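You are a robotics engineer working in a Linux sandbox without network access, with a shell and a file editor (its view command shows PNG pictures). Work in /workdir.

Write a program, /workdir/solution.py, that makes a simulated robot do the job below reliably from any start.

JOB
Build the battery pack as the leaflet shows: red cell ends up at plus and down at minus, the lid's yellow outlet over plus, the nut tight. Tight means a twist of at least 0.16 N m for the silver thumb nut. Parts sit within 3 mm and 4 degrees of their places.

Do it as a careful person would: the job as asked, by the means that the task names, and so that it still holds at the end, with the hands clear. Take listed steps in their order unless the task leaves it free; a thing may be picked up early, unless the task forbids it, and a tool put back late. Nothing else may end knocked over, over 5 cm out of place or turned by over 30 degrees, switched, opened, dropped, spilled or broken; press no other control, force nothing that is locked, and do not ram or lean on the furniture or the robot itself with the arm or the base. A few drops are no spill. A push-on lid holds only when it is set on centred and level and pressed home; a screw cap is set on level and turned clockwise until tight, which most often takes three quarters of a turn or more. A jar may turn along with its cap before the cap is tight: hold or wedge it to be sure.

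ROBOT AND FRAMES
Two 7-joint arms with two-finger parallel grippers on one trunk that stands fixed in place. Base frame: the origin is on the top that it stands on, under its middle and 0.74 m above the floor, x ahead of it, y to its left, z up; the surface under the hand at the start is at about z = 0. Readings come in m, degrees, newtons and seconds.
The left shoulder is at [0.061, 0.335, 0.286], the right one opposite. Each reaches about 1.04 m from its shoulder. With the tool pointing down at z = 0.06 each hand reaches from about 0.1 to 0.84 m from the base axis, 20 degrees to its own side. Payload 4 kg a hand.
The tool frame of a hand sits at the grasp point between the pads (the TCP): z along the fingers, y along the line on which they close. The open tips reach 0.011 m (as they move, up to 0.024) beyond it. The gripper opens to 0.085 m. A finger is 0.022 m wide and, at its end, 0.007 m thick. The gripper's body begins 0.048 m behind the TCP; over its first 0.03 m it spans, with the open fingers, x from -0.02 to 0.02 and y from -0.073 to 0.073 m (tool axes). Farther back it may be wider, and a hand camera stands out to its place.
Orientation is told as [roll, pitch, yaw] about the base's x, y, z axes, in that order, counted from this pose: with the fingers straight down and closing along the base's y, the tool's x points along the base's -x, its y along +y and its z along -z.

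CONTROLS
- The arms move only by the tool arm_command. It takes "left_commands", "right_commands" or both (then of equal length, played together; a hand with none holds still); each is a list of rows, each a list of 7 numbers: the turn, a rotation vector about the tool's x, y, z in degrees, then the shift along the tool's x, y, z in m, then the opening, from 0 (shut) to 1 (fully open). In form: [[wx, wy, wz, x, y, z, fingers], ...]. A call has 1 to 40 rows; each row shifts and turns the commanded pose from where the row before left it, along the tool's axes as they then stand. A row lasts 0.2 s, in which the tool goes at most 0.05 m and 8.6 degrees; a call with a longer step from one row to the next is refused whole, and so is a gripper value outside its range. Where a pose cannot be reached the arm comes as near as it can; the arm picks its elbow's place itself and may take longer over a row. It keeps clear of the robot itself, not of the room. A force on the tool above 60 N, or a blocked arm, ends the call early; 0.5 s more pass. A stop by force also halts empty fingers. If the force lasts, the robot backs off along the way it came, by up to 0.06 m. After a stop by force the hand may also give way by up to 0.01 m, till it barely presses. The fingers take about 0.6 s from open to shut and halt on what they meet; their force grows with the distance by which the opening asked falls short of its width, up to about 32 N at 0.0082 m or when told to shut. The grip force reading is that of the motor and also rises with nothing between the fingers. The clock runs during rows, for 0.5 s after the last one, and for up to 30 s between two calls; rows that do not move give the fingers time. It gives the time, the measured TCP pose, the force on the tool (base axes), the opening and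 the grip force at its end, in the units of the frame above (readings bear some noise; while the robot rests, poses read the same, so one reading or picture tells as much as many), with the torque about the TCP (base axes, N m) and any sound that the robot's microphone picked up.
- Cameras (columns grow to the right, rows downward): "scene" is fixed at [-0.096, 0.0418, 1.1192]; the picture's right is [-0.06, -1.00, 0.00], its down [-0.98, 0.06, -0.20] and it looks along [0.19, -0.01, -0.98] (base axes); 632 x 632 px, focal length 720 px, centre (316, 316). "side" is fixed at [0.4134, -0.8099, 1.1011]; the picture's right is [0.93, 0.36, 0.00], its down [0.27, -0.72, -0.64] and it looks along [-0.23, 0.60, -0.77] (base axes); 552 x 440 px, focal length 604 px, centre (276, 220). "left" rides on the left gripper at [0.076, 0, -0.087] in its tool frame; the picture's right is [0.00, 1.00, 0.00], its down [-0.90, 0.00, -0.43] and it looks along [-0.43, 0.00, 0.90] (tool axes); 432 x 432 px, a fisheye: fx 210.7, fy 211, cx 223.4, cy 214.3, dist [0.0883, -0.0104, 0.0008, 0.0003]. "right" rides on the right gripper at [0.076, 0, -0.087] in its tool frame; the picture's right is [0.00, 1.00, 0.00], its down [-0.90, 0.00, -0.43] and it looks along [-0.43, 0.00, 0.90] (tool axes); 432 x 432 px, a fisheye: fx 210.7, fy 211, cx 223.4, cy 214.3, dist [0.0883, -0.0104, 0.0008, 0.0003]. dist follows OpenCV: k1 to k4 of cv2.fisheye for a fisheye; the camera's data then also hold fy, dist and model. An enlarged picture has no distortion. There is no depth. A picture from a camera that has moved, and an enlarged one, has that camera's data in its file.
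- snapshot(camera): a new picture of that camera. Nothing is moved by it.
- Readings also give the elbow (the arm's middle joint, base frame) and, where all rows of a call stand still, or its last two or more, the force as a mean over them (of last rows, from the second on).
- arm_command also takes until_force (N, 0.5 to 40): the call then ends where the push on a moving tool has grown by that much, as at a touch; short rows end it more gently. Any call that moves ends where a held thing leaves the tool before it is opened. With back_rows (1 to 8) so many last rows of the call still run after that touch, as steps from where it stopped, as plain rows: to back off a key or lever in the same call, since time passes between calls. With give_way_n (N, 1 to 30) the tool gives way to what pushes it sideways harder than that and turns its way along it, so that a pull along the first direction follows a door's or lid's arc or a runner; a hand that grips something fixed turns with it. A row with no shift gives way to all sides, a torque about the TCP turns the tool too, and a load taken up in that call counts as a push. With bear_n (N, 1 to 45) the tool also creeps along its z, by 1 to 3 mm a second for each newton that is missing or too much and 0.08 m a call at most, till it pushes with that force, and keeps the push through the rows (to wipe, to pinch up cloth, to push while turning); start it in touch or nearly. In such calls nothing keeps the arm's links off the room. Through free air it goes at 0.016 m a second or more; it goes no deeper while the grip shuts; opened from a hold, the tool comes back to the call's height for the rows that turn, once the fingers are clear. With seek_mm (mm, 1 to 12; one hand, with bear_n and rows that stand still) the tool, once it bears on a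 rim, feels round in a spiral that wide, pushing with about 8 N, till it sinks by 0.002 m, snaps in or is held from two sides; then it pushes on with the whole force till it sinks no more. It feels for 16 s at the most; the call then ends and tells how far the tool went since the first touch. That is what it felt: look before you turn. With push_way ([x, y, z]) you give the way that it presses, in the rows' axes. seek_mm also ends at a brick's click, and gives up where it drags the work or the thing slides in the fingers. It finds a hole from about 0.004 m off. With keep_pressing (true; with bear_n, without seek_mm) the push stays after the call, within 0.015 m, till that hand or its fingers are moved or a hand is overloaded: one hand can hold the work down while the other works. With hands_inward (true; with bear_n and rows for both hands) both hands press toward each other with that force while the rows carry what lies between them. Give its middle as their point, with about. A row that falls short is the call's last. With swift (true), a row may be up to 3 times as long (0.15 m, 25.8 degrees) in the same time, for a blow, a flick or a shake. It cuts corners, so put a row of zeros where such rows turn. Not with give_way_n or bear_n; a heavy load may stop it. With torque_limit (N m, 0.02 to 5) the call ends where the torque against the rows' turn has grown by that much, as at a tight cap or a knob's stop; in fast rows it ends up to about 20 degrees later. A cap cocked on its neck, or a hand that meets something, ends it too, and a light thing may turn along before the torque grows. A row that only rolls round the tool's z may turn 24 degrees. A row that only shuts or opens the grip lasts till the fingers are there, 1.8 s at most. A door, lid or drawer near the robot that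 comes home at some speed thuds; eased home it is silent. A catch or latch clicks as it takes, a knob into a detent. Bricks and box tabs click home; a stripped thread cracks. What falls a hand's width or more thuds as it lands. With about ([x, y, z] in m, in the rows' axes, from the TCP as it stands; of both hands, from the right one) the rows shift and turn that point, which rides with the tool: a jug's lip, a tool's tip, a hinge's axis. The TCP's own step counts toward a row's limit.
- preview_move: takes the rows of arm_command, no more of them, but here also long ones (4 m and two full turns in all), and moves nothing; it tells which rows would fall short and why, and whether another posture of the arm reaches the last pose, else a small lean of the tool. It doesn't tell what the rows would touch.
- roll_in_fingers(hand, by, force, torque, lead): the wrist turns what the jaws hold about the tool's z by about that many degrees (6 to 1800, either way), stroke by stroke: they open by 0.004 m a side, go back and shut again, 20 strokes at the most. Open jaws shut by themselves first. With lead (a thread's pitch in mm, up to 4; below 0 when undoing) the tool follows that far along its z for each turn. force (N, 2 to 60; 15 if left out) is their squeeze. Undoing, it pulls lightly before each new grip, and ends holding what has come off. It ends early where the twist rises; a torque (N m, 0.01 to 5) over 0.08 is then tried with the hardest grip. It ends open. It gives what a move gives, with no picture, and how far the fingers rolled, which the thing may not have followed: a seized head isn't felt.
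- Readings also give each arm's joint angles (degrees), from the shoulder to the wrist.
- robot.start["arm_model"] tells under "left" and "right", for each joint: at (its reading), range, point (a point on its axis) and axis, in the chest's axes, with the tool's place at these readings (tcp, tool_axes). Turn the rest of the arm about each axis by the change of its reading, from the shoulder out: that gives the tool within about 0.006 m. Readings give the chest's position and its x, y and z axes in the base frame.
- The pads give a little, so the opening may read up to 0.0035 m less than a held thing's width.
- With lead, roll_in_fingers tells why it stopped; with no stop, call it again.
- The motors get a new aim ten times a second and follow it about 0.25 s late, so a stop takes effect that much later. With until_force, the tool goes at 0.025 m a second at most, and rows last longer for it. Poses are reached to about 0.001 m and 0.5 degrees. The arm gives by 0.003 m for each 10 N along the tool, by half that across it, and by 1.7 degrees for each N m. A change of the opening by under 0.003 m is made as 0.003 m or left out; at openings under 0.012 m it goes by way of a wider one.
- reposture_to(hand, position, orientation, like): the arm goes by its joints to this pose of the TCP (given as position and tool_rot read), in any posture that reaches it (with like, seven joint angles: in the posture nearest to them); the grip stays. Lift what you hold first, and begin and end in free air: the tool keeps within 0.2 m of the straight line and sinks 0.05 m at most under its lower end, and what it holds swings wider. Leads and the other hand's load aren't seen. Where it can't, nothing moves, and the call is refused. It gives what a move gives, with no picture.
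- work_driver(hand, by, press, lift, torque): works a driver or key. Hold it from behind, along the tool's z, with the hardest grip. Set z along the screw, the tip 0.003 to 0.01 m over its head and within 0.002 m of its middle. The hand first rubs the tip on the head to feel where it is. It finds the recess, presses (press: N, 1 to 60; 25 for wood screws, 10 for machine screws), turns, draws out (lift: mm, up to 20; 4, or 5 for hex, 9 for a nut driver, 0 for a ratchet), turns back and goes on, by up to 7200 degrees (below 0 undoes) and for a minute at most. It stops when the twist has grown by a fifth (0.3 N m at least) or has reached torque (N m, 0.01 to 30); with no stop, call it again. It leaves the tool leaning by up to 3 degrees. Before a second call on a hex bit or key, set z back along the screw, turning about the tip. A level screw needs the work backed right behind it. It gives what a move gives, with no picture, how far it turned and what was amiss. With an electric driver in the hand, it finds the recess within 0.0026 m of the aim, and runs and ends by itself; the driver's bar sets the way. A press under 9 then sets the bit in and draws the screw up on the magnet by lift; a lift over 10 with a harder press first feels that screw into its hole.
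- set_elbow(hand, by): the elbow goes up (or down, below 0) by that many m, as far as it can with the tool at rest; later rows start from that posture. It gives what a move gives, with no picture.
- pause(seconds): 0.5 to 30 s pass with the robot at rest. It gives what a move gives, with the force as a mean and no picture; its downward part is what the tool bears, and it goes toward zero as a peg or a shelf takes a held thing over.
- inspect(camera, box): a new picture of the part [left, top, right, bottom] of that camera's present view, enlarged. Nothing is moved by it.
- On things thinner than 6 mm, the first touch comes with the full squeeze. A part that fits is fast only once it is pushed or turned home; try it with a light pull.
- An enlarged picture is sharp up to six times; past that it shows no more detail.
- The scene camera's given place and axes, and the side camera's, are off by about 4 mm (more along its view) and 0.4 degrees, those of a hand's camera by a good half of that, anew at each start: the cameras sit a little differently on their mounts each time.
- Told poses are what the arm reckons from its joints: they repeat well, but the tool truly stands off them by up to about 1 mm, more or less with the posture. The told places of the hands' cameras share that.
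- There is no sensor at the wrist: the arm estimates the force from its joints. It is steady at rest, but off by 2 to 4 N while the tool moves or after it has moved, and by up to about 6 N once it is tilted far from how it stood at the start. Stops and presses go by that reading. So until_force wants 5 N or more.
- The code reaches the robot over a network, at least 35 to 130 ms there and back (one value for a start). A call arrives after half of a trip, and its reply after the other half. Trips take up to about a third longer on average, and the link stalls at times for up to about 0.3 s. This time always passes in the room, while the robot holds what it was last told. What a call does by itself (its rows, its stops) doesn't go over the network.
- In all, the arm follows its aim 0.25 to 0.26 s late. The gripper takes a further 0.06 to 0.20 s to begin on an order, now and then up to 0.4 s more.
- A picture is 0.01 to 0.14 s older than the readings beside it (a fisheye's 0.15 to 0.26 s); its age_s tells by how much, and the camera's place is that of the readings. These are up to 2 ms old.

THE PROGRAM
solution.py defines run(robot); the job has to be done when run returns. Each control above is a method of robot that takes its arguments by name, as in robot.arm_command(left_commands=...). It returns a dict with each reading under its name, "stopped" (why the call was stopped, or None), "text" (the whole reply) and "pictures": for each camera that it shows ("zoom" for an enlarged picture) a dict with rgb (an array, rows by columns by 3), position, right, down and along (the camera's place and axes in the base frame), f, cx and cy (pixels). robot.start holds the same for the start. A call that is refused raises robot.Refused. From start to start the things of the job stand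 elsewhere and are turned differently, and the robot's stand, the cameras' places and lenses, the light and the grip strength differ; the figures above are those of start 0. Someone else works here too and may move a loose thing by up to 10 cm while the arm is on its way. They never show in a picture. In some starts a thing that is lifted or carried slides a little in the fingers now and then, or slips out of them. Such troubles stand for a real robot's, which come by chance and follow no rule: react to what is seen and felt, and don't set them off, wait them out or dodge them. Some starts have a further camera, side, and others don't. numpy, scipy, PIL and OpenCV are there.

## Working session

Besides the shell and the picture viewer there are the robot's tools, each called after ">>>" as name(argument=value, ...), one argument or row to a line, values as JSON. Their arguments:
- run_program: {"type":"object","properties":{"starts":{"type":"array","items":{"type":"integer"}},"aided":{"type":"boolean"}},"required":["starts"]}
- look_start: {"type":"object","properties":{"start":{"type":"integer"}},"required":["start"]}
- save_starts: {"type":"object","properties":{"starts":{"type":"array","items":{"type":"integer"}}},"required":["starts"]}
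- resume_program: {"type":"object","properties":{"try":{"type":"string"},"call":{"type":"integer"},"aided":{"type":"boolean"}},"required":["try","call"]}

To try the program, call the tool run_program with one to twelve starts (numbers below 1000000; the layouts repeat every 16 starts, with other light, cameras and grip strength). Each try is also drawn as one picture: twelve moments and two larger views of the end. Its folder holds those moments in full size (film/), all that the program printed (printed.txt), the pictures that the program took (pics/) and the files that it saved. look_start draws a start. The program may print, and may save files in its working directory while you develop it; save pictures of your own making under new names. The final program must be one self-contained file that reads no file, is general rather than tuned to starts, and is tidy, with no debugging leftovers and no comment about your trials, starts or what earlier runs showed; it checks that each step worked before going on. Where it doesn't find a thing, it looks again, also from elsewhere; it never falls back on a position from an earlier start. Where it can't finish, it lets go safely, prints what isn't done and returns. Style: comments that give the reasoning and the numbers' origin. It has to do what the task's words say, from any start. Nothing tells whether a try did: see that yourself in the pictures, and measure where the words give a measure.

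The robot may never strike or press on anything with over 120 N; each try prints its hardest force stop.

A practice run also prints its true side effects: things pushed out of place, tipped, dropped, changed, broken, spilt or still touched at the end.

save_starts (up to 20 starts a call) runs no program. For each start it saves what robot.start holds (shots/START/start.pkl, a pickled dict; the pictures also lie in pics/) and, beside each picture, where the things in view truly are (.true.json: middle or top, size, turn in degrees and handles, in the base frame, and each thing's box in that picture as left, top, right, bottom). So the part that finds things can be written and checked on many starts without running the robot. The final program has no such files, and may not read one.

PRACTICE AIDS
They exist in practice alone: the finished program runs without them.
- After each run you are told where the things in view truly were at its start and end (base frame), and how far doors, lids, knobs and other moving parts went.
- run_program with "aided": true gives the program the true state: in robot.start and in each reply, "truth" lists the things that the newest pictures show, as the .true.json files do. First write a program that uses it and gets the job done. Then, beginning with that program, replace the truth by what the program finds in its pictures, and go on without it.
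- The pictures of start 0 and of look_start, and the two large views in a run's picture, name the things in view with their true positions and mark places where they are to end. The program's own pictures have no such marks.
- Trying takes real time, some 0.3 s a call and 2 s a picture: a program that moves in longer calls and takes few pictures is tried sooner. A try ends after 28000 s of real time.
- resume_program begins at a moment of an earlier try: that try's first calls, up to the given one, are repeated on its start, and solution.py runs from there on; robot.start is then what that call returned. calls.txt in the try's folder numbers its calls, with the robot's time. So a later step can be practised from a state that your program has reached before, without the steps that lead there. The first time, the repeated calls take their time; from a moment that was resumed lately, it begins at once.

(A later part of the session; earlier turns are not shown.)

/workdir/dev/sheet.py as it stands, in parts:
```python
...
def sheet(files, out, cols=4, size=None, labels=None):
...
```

>>> save_starts(
  starts=[16,17,18,19,20,22,23,24,25,26,27,28,29,30,31,32,34,36,37,38],
)

```text
shots/16: start.pkl, pics/000_scene.true.json, pics/000_right.true.json, pics/000_left.true.json, pics/000_side.true.json
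shots/17: start.pkl, 
shots/18: start.pkl, pics/000_scene.true.json, pics/000_right.true.json, pics/000_left.true.json, pics/000_side.true.json
shots/19: start.pkl, 
shots/20: start.pkl, pics/000_scene.true.json, pics/000_right.true.json, pics/000_left.true.json, pics/000_side.true.json
shots/22: start.pkl, pics/000_scene.true.json, pics/000_right.true.json, pics/000_left.true.json, pics/000_side.true.json
shots/23: start.pkl, pics/000_scene.true.json, pics/000_right.true.json, pics/000_left.true.json, pics/000_side.true.json
shots/24: start.pkl, pics/000_scene.true.json, pics/000_right.true.json, pics/000_left.true.json, pics/000_side.true.json
shots/25: start.pkl, 
shots/26: start.pkl, 
shots/27: start.pkl, pics/000_scene.true.json, pics/000_right.true.json, pics/000_left.true.json, pics/000_side.true.json
shots/28: start.pkl, pics/000_scene.true.json, pics/000_right.true.json, pics/000_left.true.json, pics/000_side.true.json
shots/29: start.pkl, pics/000_scene.true.json, pics/000_right.true.json, pics/000_left.true.json, pics/000_side.true.json
shots/30: start.pkl, pics/000_scene.true.json, pics/000_right.true.json, pics/000_left.true.json, pics/000_side.true.json
shots/31: start.pkl, 
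shots/32: start.pkl, pics/000_scene.true.json, pics/000_right.true.json, pics/000_left.true.json, pics/000_side.true.json
shots/34: start.pkl, pics/000_scene.true.json, pics/000_right.true.json, pics/000_left.true.json, pics/000_side.true.json
shots/36: start.pkl, pics/000_scene.true.json, pics/000_right.true.json, pics/000_left.true.json, pics/000_side.true.json
shots/37: start.pkl, pics/000_scene.true.json, pics/000_right.true.json, pics/000_left.true.json, pics/000_side.true.json
shots/38: start.pkl, pics/000_scene.true.json, pics/000_right.true.json, pics/000_left.true.json, pics/000_side.true.json
```

>>> save_starts(
  starts=[39,40,43,44,45,46,48,50,52,53,54,55,56,59,60,61,62,35,41,42],
)

```text
shots/39: start.pkl, pics/000_scene.true.json, pics/000_right.true.json, pics/000_left.true.json, pics/000_side.true.json
shots/40: start.pkl, pics/000_scene.true.json, pics/000_right.true.json, pics/000_left.true.json, pics/000_side.true.json
shots/43: start.pkl, pics/000_scene.true.json, pics/000_right.true.json, pics/000_left.true.json, pics/000_side.true.json
shots/44: start.pkl, pics/000_scene.true.json, pics/000_right.true.json, pics/000_left.true.json, pics/000_side.true.json
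shots/45: start.pkl, pics/000_scene.true.json, pics/000_right.true.json, pics/000_left.true.json, pics/000_side.true.json
shots/46: start.pkl, pics/000_scene.true.json, pics/000_right.true.json, pics/000_left.true.json, pics/000_side.true.json
shots/48: start.pkl, pics/000_scene.true.json, pics/000_right.true.json, pics/000_left.true.json, pics/000_side.true.json
shots/50: start.pkl, pics/000_scene.true.json, pics/000_right.true.json, pics/000_left.true.json, pics/000_side.true.json
shots/52: start.pkl, pics/000_scene.true.json, pics/000_right.true.json, pics/000_left.true.json, pics/000_side.true.json
shots/53: start.pkl, pics/000_scene.true.json, pics/000_right.true.json, pics/000_left.true.json, pics/000_side.true.json
shots/54: start.pkl, pics/000_scene.true.json, pics/000_right.true.json, pics/000_left.true.json, pics/000_side.true.json
shots/55: start.pkl, pics/000_scene.true.json, pics/000_right.true.json, pics/000_left.true.json, pics/000_side.true.json
shots/56: start.pkl, pics/000_scene.true.json, pics/000_right.true.json, pics/000_left.true.json, pics/000_side.true.json
shots/59: start.pkl, pics/000_scene.true.json, pics/000_right.true.json, pics/000_left.true.json, pics/000_side.true.json
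shots/60: start.pkl, pics/000_scene.true.json, pics/000_right.true.json, pics/000_left.true.json, pics/000_side.true.json
shots/61: start.pkl, pics/000_scene.true.json, pics/000_right.true.json, pics/000_left.true.json, pics/000_side.true.json
shots/62: start.pkl, pics/000_scene.true.json, pics/000_right.true.json, pics/000_left.true.json, pics/000_side.true.json
shots/35: start.pkl, 
shots/41: start.pkl, 
shots/42: start.pkl, 
```

```bash
cd /workdir; ls; ls dev runs
```

```text
dev
pics
runs
shots
solution.py
start0
view
dev:
__pycache__
g3.py
geo.py
geo2.py
pk.py
sheet.py
src
xlib.py

runs:
002_start15
003_start2
004_start15
005_start13
005_start7
006_start13
007_start5
008_start5
009_start5
010_start21
```

```bash
cd /workdir; cat dev/xlib.py; cat dev/geo.py; cat dev/sheet.py; cat dev/pk.py
```

```text
import numpy as np, cv2, os, json
from scipy.spatial.transform import Rotation as Rot
R0=np.diag([-1.,1,-1])
def Rz(a): return Rot.from_euler('z',a,degrees=True).as_matrix()
def proj(pic,P):
    P=np.atleast_2d(P)-np.array(pic['position'])
    x,y,z=P@np.array(pic['right']),P@np.array(pic['down']),P@np.array(pic['along'])
    if pic.get('model')=='fisheye':
        r=np.hypot(x,y)+1e-12; t=np.arctan2(r,z); k=pic['dist']
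        td=t*(1+k[0]*t**2+k[1]*t**4+k[2]*t**6+k[3]*t**8)
        return np.c_[pic['cx']+pic['f']*td*x/r, pic['cy']+pic['fy']*td*y/r]
    return np.c_[pic['cx']+pic['f']*x/z, pic['cy']+pic['f']*y/z]
class X:
    def __init__(s,robot,h='right'):
        s.r=robot; s.h=h; s.last=robot.start; s.g=1.0; s.yaw=0.
    def pose(s):
        return np.array(s.last[s.h+'_position']), Rot.from_euler('xyz',s.last[s.h+'_tool_rot'],degrees=True).as_matrix()@R0
    def rows(s,p1,yaw,step=0.04,R1=None):
        p,R=s.pose(); p1=np.array(p1,float)
        dy=yaw-s.yaw
        R1=Rz(yaw)@R0 if R1 is None else R1
        res=Rot.from_matrix((Rz(dy)@R).T@R1).as_rotvec()
        n=int(max(1,np.ceil(np.linalg.norm(p1-p)/step),np.ceil((abs(dy)+np.degrees(np.linalg.norm(res)))/8.3)))
        out=[];pp,RR=p,R
        for i in range(1,n+1):
            t=i/n; q=p+(p1-p)*t; Q=Rz(dy*t)@R@Rot.from_rotvec(res*t).as_matrix()
            out.append([*np.degrees(Rot.from_matrix(RR.T@Q).as_rotvec()),*(RR.T@(q-pp)),s.g]); pp,RR=q,Q
        return [[float(v) for v in r] for r in out]
    def cmd(s,rows,**kw):
        for i in range(0,len(rows),40):
            s.last=s.r.arm_command(**{s.h+'_commands':rows[i:i+40]},**kw)
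        return s.last
    def go(s,p1,yaw=None,step=0.04,R1=None,**kw):
        yaw=s.yaw if yaw is None else yaw
        s.cmd(s.rows(p1,yaw,step,R1),**kw); s.yaw=yaw
        s.rep('go %s %s err %s'%(np.round(p1,4),yaw,np.round((s.pose()[0]-p1)*1000,1)))
    def rep(s,t=''):
        l=s.last;h=s.h
        print(t,'t',l['time'],l[h+'_position'],l[h+'_tool_rot'],'F',l[h+'_wrist_force'],'T',l[h+'_wrist_torque'],'w',l[h+'_grip_width'],l[h+'_grasp_force'],'q',l[h+'_joint angles'],l['stopped'] or '')
    def grip(s,g,n=1):
        s.g=g; s.cmd([[0,0,0,0,0,0,g]]*n); s.rep('grip')
    def snap(s,cam=None):
        cam=cam or s.h
        r=s.r.snapshot(camera=cam); s.truth=r.get('truth'); return r['pictures'][cam]
    def zoom(s,pic,P,half,cam=None):
        P=np.array(P,float); c=proj(pic,P)[0]
        d=np.linalg.norm(P-pic['position']); h=half/d*pic['f']
        H,W=pic['rgb'].shape[:2]
        box=[int(max(0,c[0]-h)),int(max(0,c[1]-h)),int(min(W,c[0]+h)),int(min(H,c[1]+h))]
        r=s.r.inspect(camera=cam or s.h,box=box); s.truth=r.get('truth'); return r['pictures']['zoom']
class Y(X):
    cp=None
    def pose(s):
        if s.cp is None: s.cp=X.pose(s)
        return s.cp
    def go(s,p1,yaw=None,step=0.04,extra=0,R1=None,**kw):
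        yaw=s.yaw if yaw is None else yaw
        s.cmd(s.rows(p1,yaw,step,R1)+[[0,0,0,0,0,0,s.g]]*extra,**kw); s.yaw=yaw; s.cp=(np.array(p1,float),Rz(yaw)@R0 if R1 is None else R1)
        if s.last['stopped']: s.cp=None; s.rep('STOP')
    def err(s,t):
        p,R=X.pose(s)
        print(t,s.last['time'],np.round((p-s.cp[0])*1000,1),np.round(np.degrees(Rot.from_matrix(R@s.cp[1].T).as_rotvec()),1),s.last[s.h+'_wrist_force'])
    def pause(s,t=0.5):
        s.last=s.r.pause(seconds=t)
    def zoomp(s,P,half,name=None):
        p,R=X.pose(s)
        pic=dict(s.r.start['pictures'][s.h]); pic['position']=p+R@[0.076,0,-0.087]; pic['right']=R@[0,1,0]; pic['down']=R@[-.902,0,-.4312]; pic['along']=R@[-.4312,0,.902]
        z=s.zoom(pic,P,half)
        if name:
            import pickle; pickle.dump((z,{k:v for k,v in s.last.items() if k not in('pictures','text')},s.truth),open(name+'.pkl','wb'))
        return z
import sys,glob,pickle; sys.path.insert(0,'/workdir/dev')
from xlib import *
from scipy.optimize import least_squares
from scipy.ndimage import map_coordinates, gaussian_filter
def cam(pic,c):
    A=np.array([pic['right'],pic['down'],pic['along']]); u,_,v=np.linalg.svd(A); A=u@v
    q=dict(pic); q['position']=np.array(pic['position'])+c[:3]@A
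    B=Rot.from_rotvec(c[3:6]).as_matrix().T@A
    q['right'],q['down'],q['along']=B; return q
def circ(cx,cy,z,r,n=24):
    a=(np.arange(n)+.5)*2*np.pi/n; N=np.c_[np.cos(a),np.sin(a),0*a]
    return np.array([cx,cy,z])+r*N,N
def find(ch,pic,P,N,w,sign):
    uv=proj(pic,P); T=np.cross([0,0,1],N); t=proj(pic,P+1e-4*T)-uv; t/=np.linalg.norm(t,axis=1)[:,None]
    n=np.c_[t[:,1],-t[:,0]]; n*=np.sign(((proj(pic,P+1e-4*N)-uv)*n).sum(1))[:,None]
    s=np.arange(-w-1,w+1.01,.25)
    prof=0
    for k in (-1.5,0,1.5):
        q=uv[:,None]+s[None,:,None]*n[:,None]+k*t[:,None]
        prof=prof+map_coordinates(ch,[q[...,1],q[...,0]],order=3,prefilter=False,mode='nearest')/3
    g=(prof[:,4:]-prof[:,:-4])*sign; s=s[2:-2]
    i=g[:,1:-1].argmax(1)+1; r=np.arange(len(i)); a,b,c=g[r,i-1],g[r,i],g[r,i+1]
    d=s[i]+.25*np.clip(.5*(a-c)/(a-2*b+c-1e-9),-1,1)
    return uv+d[:,None]*n,n,b
def shell(g):
    a,b,r,hl,hw,dz=g
    Ps,Ns,S=[],[],[]
    for x in(-b,-a,a,b):
        P,N=circ(x,0,-dz,r); Ps+=[P];Ns+=[N];S+=[1]*len(P)
    for s in(-1,1):
        t=np.linspace(-.05,.05,20); Ps+=[np.c_[t,0*t+s*hw,0*t]];Ns+=[np.tile([0,s,0],(20,1))];S+=[-1]*20
        t=np.linspace(-.009,.009,8); Ps+=[np.c_[0*t+s*hl,t,0*t]];Ns+=[np.tile([s,0,0],(8,1))];S+=[-1]*8
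    return np.vstack(Ps),np.vstack(Ns).astype(float),np.array(S)
if __name__=='__main__':
  for d in sys.argv[1:]:
    D=[pickle.load(open(f,'rb')) for f in sorted(glob.glob(d+'/shell*.pkl'))]
    c=[t for t in D[0][2] if t['name']=='white pack shell'][0]['centre']
    x=np.r_[c[0],c[1],0.034,-np.pi/2, np.zeros(6), 0.0175,0.042,0.0108,0.0565,0.014,0.001]
    chs=[gaussian_filter(z['rgb'].min(2).astype(float),.5) for z,_,_ in D]
    def world(x,o=np.zeros(3)):
        P,N,S=shell(x[10:16]); R=Rz(np.degrees(x[3])); return P@R.T+x[:3]+o,N@R.T,S
    off=np.zeros((len(D),3))
    for w in(14,10,6,4,3,2,2):
        obs=[]
        for (z,_,_),ch,o in zip(D,chs,off):
            P,N,S=world(x,o); q=cam(z,x[4:10]); uv,n,b=find(ch,q,P,N,w,S[:,None])
            ok=(b>6)&((S>0)|(((q['position']-P)*N).sum(1)<0))
            obs.append((uv,n,ok))
        def res(x,off=np.zeros_like(off)):
            return np.concatenate([(((proj(cam(z,x[4:10]),world(x,o)[0])-uv)*n).sum(1))[ok] for (z,_,_),(uv,n,ok),o in zip(D,obs,off)])
        x0=x.copy()
        x=least_squares(lambda x:np.r_[res(x),x[4:7]/.003*.3,x[7:10]/.004*.3,(x[15]-.001)/.001*.3],x,loss='cauchy',f_scale=max(.5,w/5),x_scale=.001).x
    print(d,'pose',np.round(x[:3]*1000,2),np.round(np.degrees(x[3]),2),'cam',np.round(x[4:7]*1000,2),np.round(np.degrees(x[7:10]),2),'geo',np.round(x[10:]*1000,2),'mad',np.median(abs(res(x))))
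    for k,((z,l,_),(uv,n,ok)) in enumerate(zip(D,obs)):
        f=lambda o:(((proj(cam(z,x[4:10]),world(x+np.r_[0,0,0,o[3],np.zeros(12)],o[:3])[0])-uv)*n).sum(1))[ok]
        r=least_squares(f,np.zeros(4),loss='cauchy',f_scale=.3,x_scale=.001)
        print(k,l['right_tool_rot'][2],l['right_position'][2],np.round(r.x[:3]*1000,2),round(np.degrees(r.x[3]),2),'mad %.2f'%np.median(abs(r.fun)),ok.sum())
    pickle.dump(x,open(d+'/fit.pk','wb'))
import sys, cv2, numpy as np
def sheet(files, out, cols=4, size=None, labels=None):
    ims=[]
    for i,f in enumerate(files):
        im=cv2.imread(f) if isinstance(f,str) else f
        if size: im=cv2.resize(im,size,interpolation=cv2.INTER_AREA if size[0]<im.shape[1] else cv2.INTER_CUBIC)
        im=im.copy()
        if labels: cv2.putText(im,str(labels[i]),(5,18),cv2.FONT_HERSHEY_SIMPLEX,0.6,(0,255,255),2)
        ims.append(im)
    h=max(i.shape[0] for i in ims); w=max(i.shape[1] for i in ims)
    rows=(len(ims)+cols-1)//cols
    S=np.zeros((rows*h,cols*w,3),np.uint8)
    for k,im in enumerate(ims):
        r,c=divmod(k,cols); S[r*h:r*h+im.shape[0],c*w:c*w+im.shape[1]]=im
    cv2.imwrite(out,S)
import sys,pickle; sys.path.insert(0,'/workdir/dev')
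from sheet import *
d=sys.argv[1]; names=sys.argv[2:]
sheet([pickle.load(open(d+'/'+n+'.pkl','rb'))[0]['rgb'][:,:,::-1] for n in names],'/workdir/view/a.png',4,None,names)
```

View /workdir/start0/pics/000_scene.png

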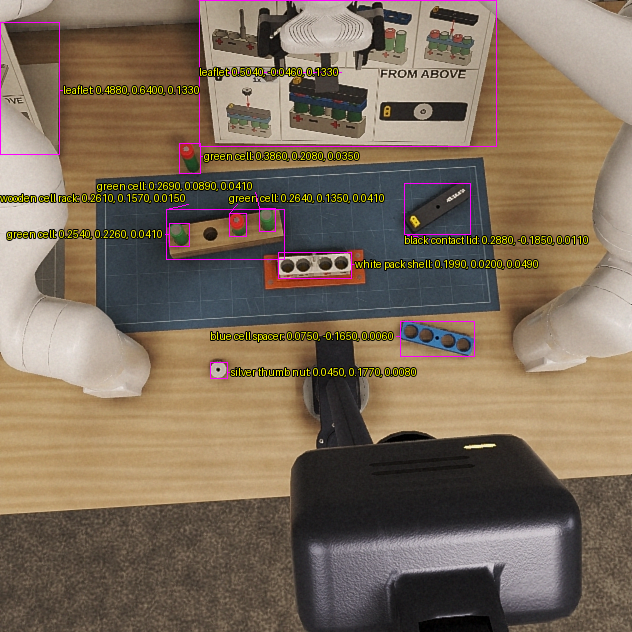

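```bash
cd /workdir; python3 - <<'E'
import sys; sys.path.insert(0,'dev')
from sheet import *
sheet([f'shots/{i}/pics/000_scene.png' for i in range(0,8)],'view/a.png',4,(500,500),list(range(0,8)))
sheet([f'shots/{i}/pics/000_scene.png' for i in range(8,16)],'view/b.png',4,(500,500),list(range(8,16)))
E
cat shots/0/pics/000_scene.true.json | head -80; ls dev/src; cat solution.py | head -50
```

```text
{"time_s": 0.0, "things": [{"name": "green cell", "centre": [0.386, 0.208, 0.035], "size": [0.021, 0.021, 0.07], "yaw": 85.0, "tilt": 0, "foot_top_z": [0.0, 0.07], "box": [179, 143, 200, 173]}, {"name": "green cell", "centre": [0.254, 0.226, 0.041], "size": [0.021, 0.021, 0.07], "yaw": 96.0, "tilt": 180, "foot_top_z": [0.006, 0.076], "box": [169, 223, 189, 246]}, {"name": "green cell", "centre": [0.264, 0.135, 0.041], "size": [0.021, 0.021, 0.07], "yaw": 96.0, "tilt": 0, "foot_top_z": [0.006, 0.076], "box": [229, 213, 246, 236]}, {"name": "green cell", "centre": [0.269, 0.089, 0.041], "size": [0.021, 0.021, 0.07], "yaw": 96.0, "tilt": 180, "foot_top_z": [0.006, 0.076], "box": [259, 208, 275, 231]}, {"name": "blue cell spacer", "centre": [0.075, -0.165, 0.006], "size": [0.113, 0.028, 0.011], "yaw": -108.0, "tilt": 0, "foot_top_z": [0.0, 0.011], "box": [400, 321, 474, 356]}, {"name": "black contact lid", "centre": [0.288, -0.185, 0.011], "size": [0.113, 0.028, 0.022], "yaw": -60.0, "tilt": 0, "foot_top_z": [0.0, 0.022], "box": [404, 183, 470, 234]}, {"name": "silver thumb nut", "centre": [0.045, 0.177, 0.008], "size": [0.025, 0.025, 0.016], "yaw": -47.0, "tilt": 0, "foot_top_z": [0.0, 0.016], "box": [210, 362, 227, 378]}, {"name": "leaflet", "centre": [0.504, -0.046, 0.133], "size": [0.42, 0.193, 0.265], "yaw": -94.0, "tilt": 0, "foot_top_z": [0.0, 0.265], "box": [199, 0, 496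, 146]}, {"name": "leaflet", "centre": [0.488, 0.64, 0.133], "size": [0.42, 0.193, 0.265], "yaw": -90.0, "tilt": 0, "foot_top_z": [0.0, 0.265], "box": [0, 22, 59, 154]}, {"name": "white pack shell", "centre": [0.199, 0.02, 0.049], "size": [0.113, 0.028, 0.09], "yaw": -90.0, "tilt": 0, "foot_top_z": [0.004, 0.094], "box": [278, 252, 351, 278]}, {"name": "wooden cell rack", "centre": [0.261, 0.157, 0.015], "size": [0.18, 0.044, 0.03], "yaw": -84.0, "tilt": 0, "foot_top_z": [0.0, 0.03], "box": [166, 209, 284, 259]}]}import sys; sys.path.insert(0,'/workdir/dev')
from xlib import *
import pickle
def Ry(a): return Rot.from_euler('y',a,degrees=True).as_matrix()
def Rx(a): return Rot.from_euler('x',a,degrees=True).as_matrix()
def run(robot):
    L=Y(robot,'left'); x=Y(robot)
    def things(n):
        x.snap('scene'); return [t for t in x.truth if t['name']==n]
    def prev(pts):
        p,R=x.pose(); rows=[]
        for q,Q in pts:
            rows.append([float(v) for v in [*np.degrees(Rot.from_matrix(R.T@Q).as_rotvec()),*(R.T@(np.array(q)-p)),1]]); p,R=np.array(q),Q
        r=robot.preview_move(right_commands=rows); print([k for k in r if k not in('text','truth','pictures','stopped')],'|',r['text'])
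    prev([([0.166,-0.164,0.18],R0),([0.166,-0.164,0.025],R0)])
    prev([([0.1,0.0,0.18],R0),([0.1,0.0,0.025],R0)])
    prev([([0.1,0.0,0.18],Rz(-170)@R0),([0.1,0.0,0.025],Rz(-170)@R0),([0.05,0.0,0.025],Rz(-170)@R0)])
    prev([([0.3,0.0,0.18],Rz(170)@R0)])
    prev([([0.45,0.25,0.3],R0)])
    prev([([0.3,-0.2,0.18],R0),([0.3,-0.2,-0.1],R0)])
    L.go([0.4,0.4,0.35]); x.last=L.last
    sp=robot.start['pictures']
    for i,(yaw,g) in enumerate(((-90,1),(-180,0.5))):
        x.g=g; x.go([0.33,-0.12,0.2],yaw,extra=4)
        RL=Rx(-90)@Rz(90)@R0
        if i==0: L.go([0.33,0.25,0.25],R1=RL,extra=4)
        z=L.zoomp([0.33,-0.12,0.3],0.16,'hand%d'%i)
    L.go([0.3,0.3,0.2],R1=Rz(-45)@Rx(-60)@Rz(90)@R0,extra=4); L.zoomp([0,0,0.1],0.2,'pole')
    L.go([0.33,0.18,0.22],R1=RL,extra=4)
    for n,zz in (('blue cell spacer',0.0255),('black contact lid',0.0255),('silver thumb nut',0.029)):
        t=things(n)[0]; q=np.array(t['centre']); yaw=-(-t['yaw']%180)
        x.g=0.55; x.go([q[0],q[1],0.16],yaw); x.go([q[0],q[1],zz],yaw,step=0.025); x.grip(0)
        x.go([q[0],q[1],0.2],yaw,step=0.025); x.go([0.33,-0.03,0.25],-90)
        L.zoomp([0.33,-0.03,0.23],0.03 if 'nut' in n else 0.07,n.split()[-1]+'end')
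        x.go([0.33,-0.03,0.25],-90,R1=Rx(70)@Rz(-90)@R0,extra=4)
        L.zoomp([0.33,-0.01,0.24],0.03 if 'nut' in n else 0.07,n.split()[-1]+'under')
        x.go([0.33,-0.03,0.25],-90); x.go([q[0],q[1],0.16],yaw); x.go([q[0],q[1],zz],yaw,step=0.025); x.grip(0.55); x.go([q[0],q[1],0.2],yaw)
    t=[t for t in things('green cell') if t['tilt']==180][-1]; q=np.array(t['centre'])
    x.go([q[0],q[1],0.16],-90); x.go([q[0],q[1],0.068],-90,step=0.025); x.grip(0)
    x.go([q[0],q[1],0.2],-90,step=0.025); x.go([0.33,-0.03,0.35],-90,extra=3); L.zoomp([0.33,-0.03,0.32],0.045,'cellside')
    x.go([0.2,-0.08,0.2]);x.go([0.2,-0.08,0.075]); x.go([0.2,-0.08,0.055],step=0.005,until_force=6); x.grip(0.55); x.go([0.2,-0.08,0.2]); x.pause(3)
    print([(t['centre'],t['tilt']) for t in things('green cell')])
```

View /workdir/view/a.png

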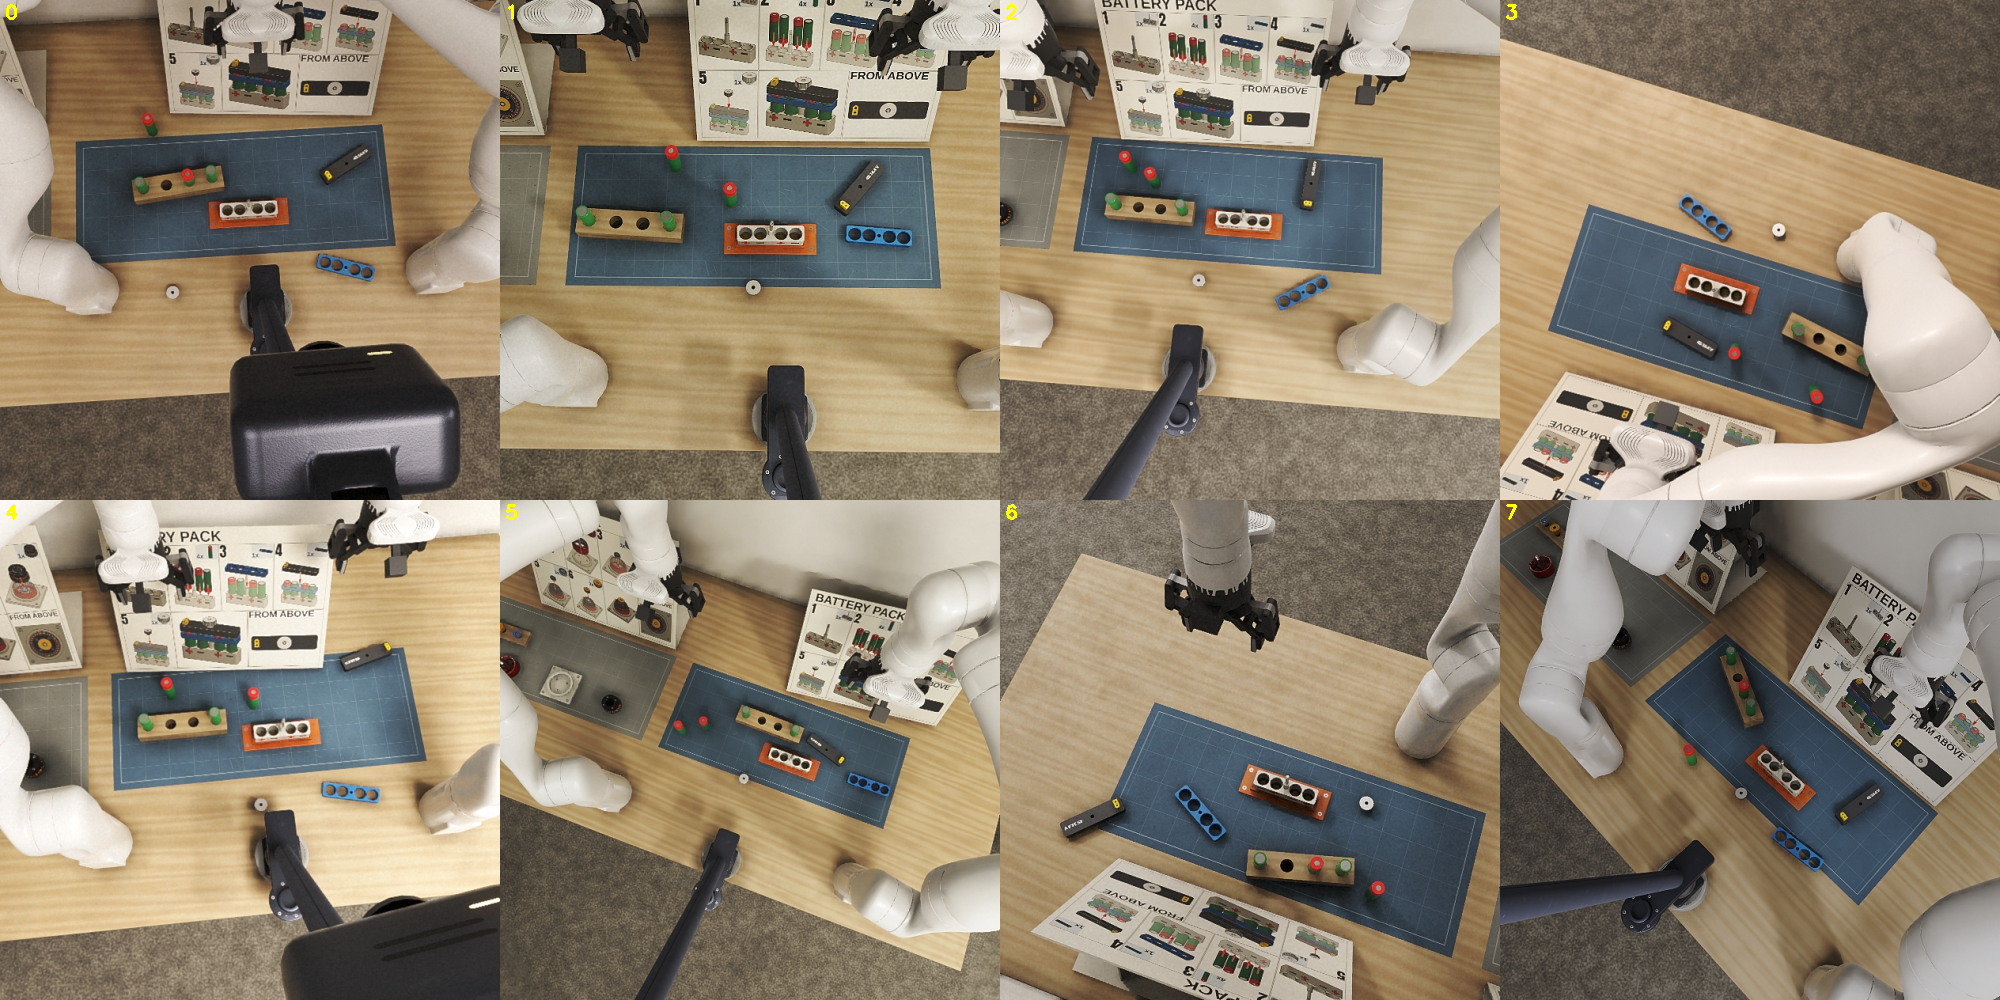

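View /workdir/view/b.png

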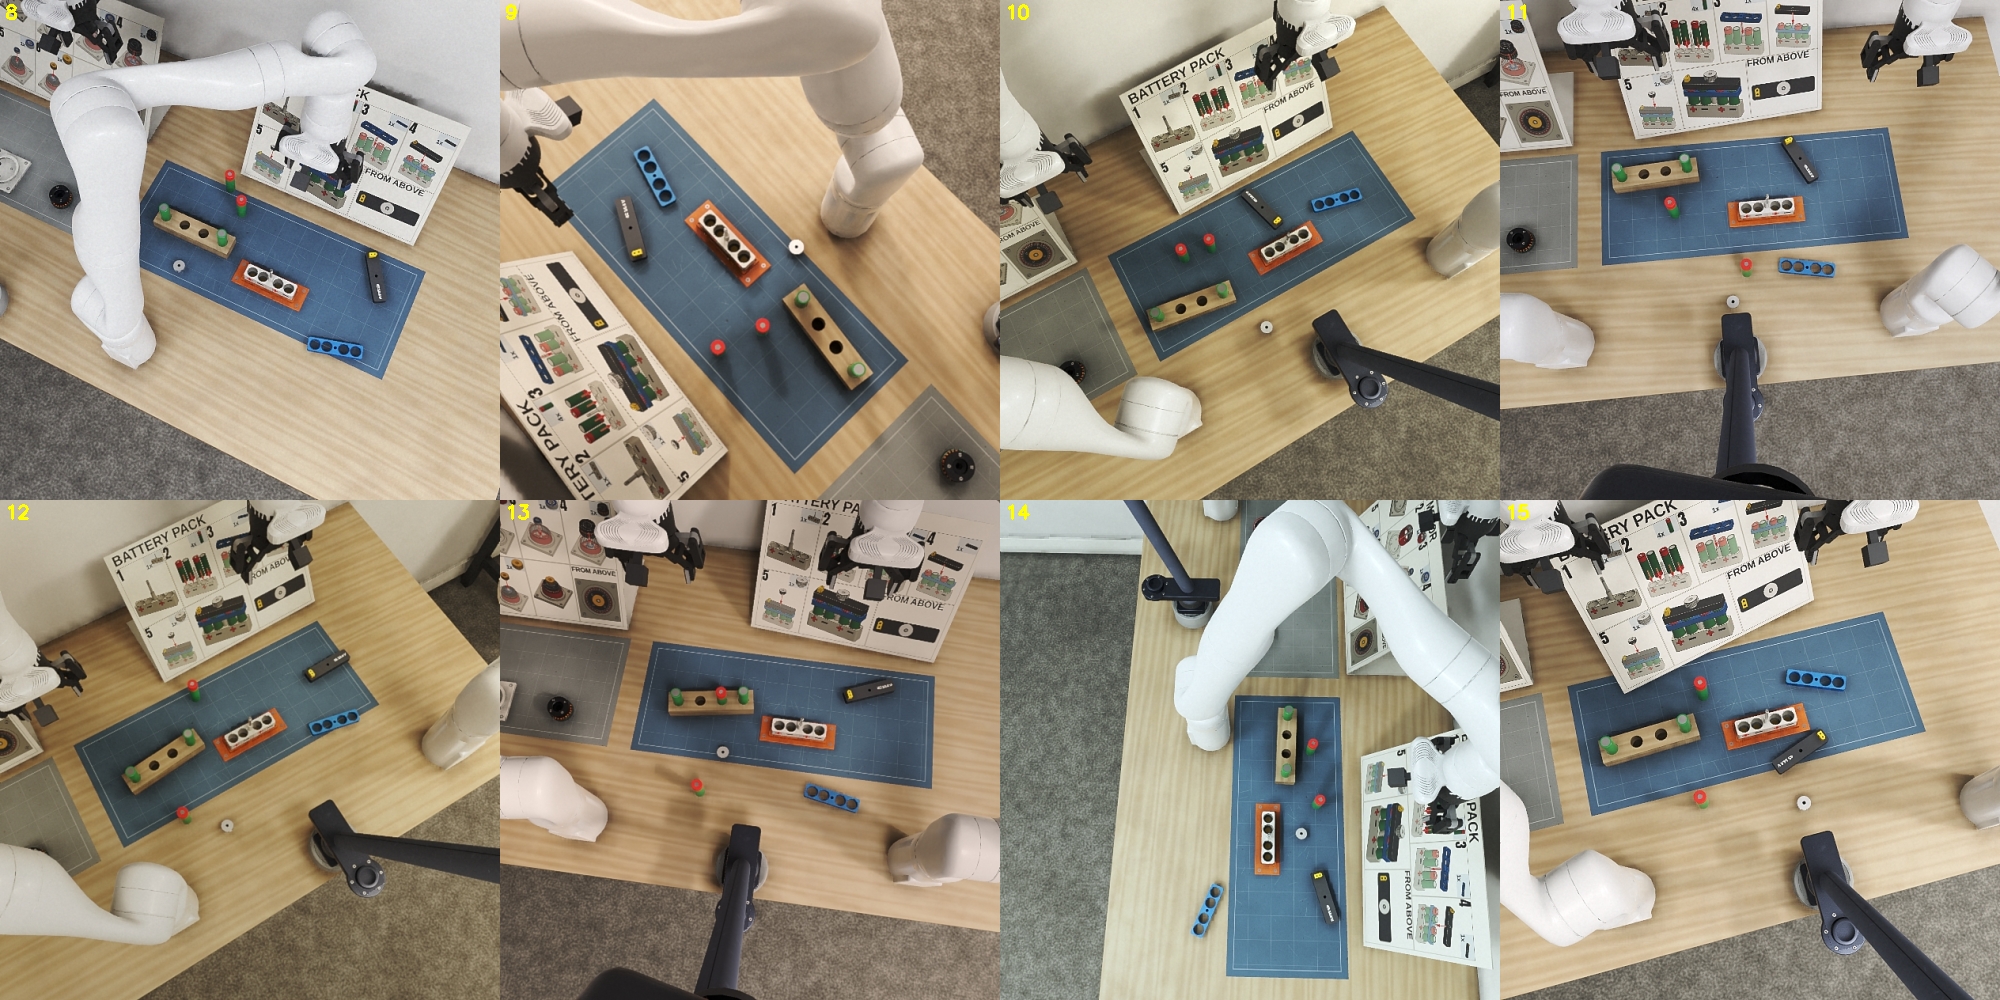

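```bash
cd /workdir; ls runs/007_start5 runs/005_start7 runs/010_start21; python3 dev/pk.py runs/007_start5 shell00 cellon0 cellin0 cellon2 cellin3 spacerin spacerplaced lidin lidplaced nutin end shell02
```

```text
runs/005_start7:
calls.txt
film
film.png
fing00.pkl
fing02.pkl
fing05.pkl
fing10.pkl
fit.pk
lid180.pkl
lid270.pkl
lid90.pkl
nut180.pkl
nut270.pkl
nut90.pkl
pics
post15.pkl
post16.pkl
printed.txt
shell00.pkl
shell01.pkl
shell02.pkl
shell03.pkl
shell04.pkl
shell05.pkl
shell06.pkl
shell07.pkl
shell08.pkl
shell09.pkl
shell10.pkl
shell11.pkl
shell12.pkl
shell13.pkl
shell14.pkl
solution.py
spacer180.pkl
spacer270.pkl
spacer90.pkl

runs/007_start5:
calls.txt
cellin0.pkl
cellin1.pkl
cellin2.pkl
cellin3.pkl
cellon0.pkl
cellon1.pkl
cellon2.pkl
cellon3.pkl
end.pkl
film
film.png
lidin.pkl
lidplaced.pkl
nutin.pkl
pics
printed.txt
shell00.pkl
shell01.pkl
shell02.pkl
solution.py
spacerin.pkl
spacerplaced.pkl

runs/010_start21:
calls.txt
cellside.pkl
film
film.png
hand0.pkl
hand1.pkl
lidend.pkl
lidunder.pkl
nutend.pkl
nutunder.pkl
pics
pole.pkl
printed.txt
solution.py
spacerend.pkl
spacerunder.pkl
```

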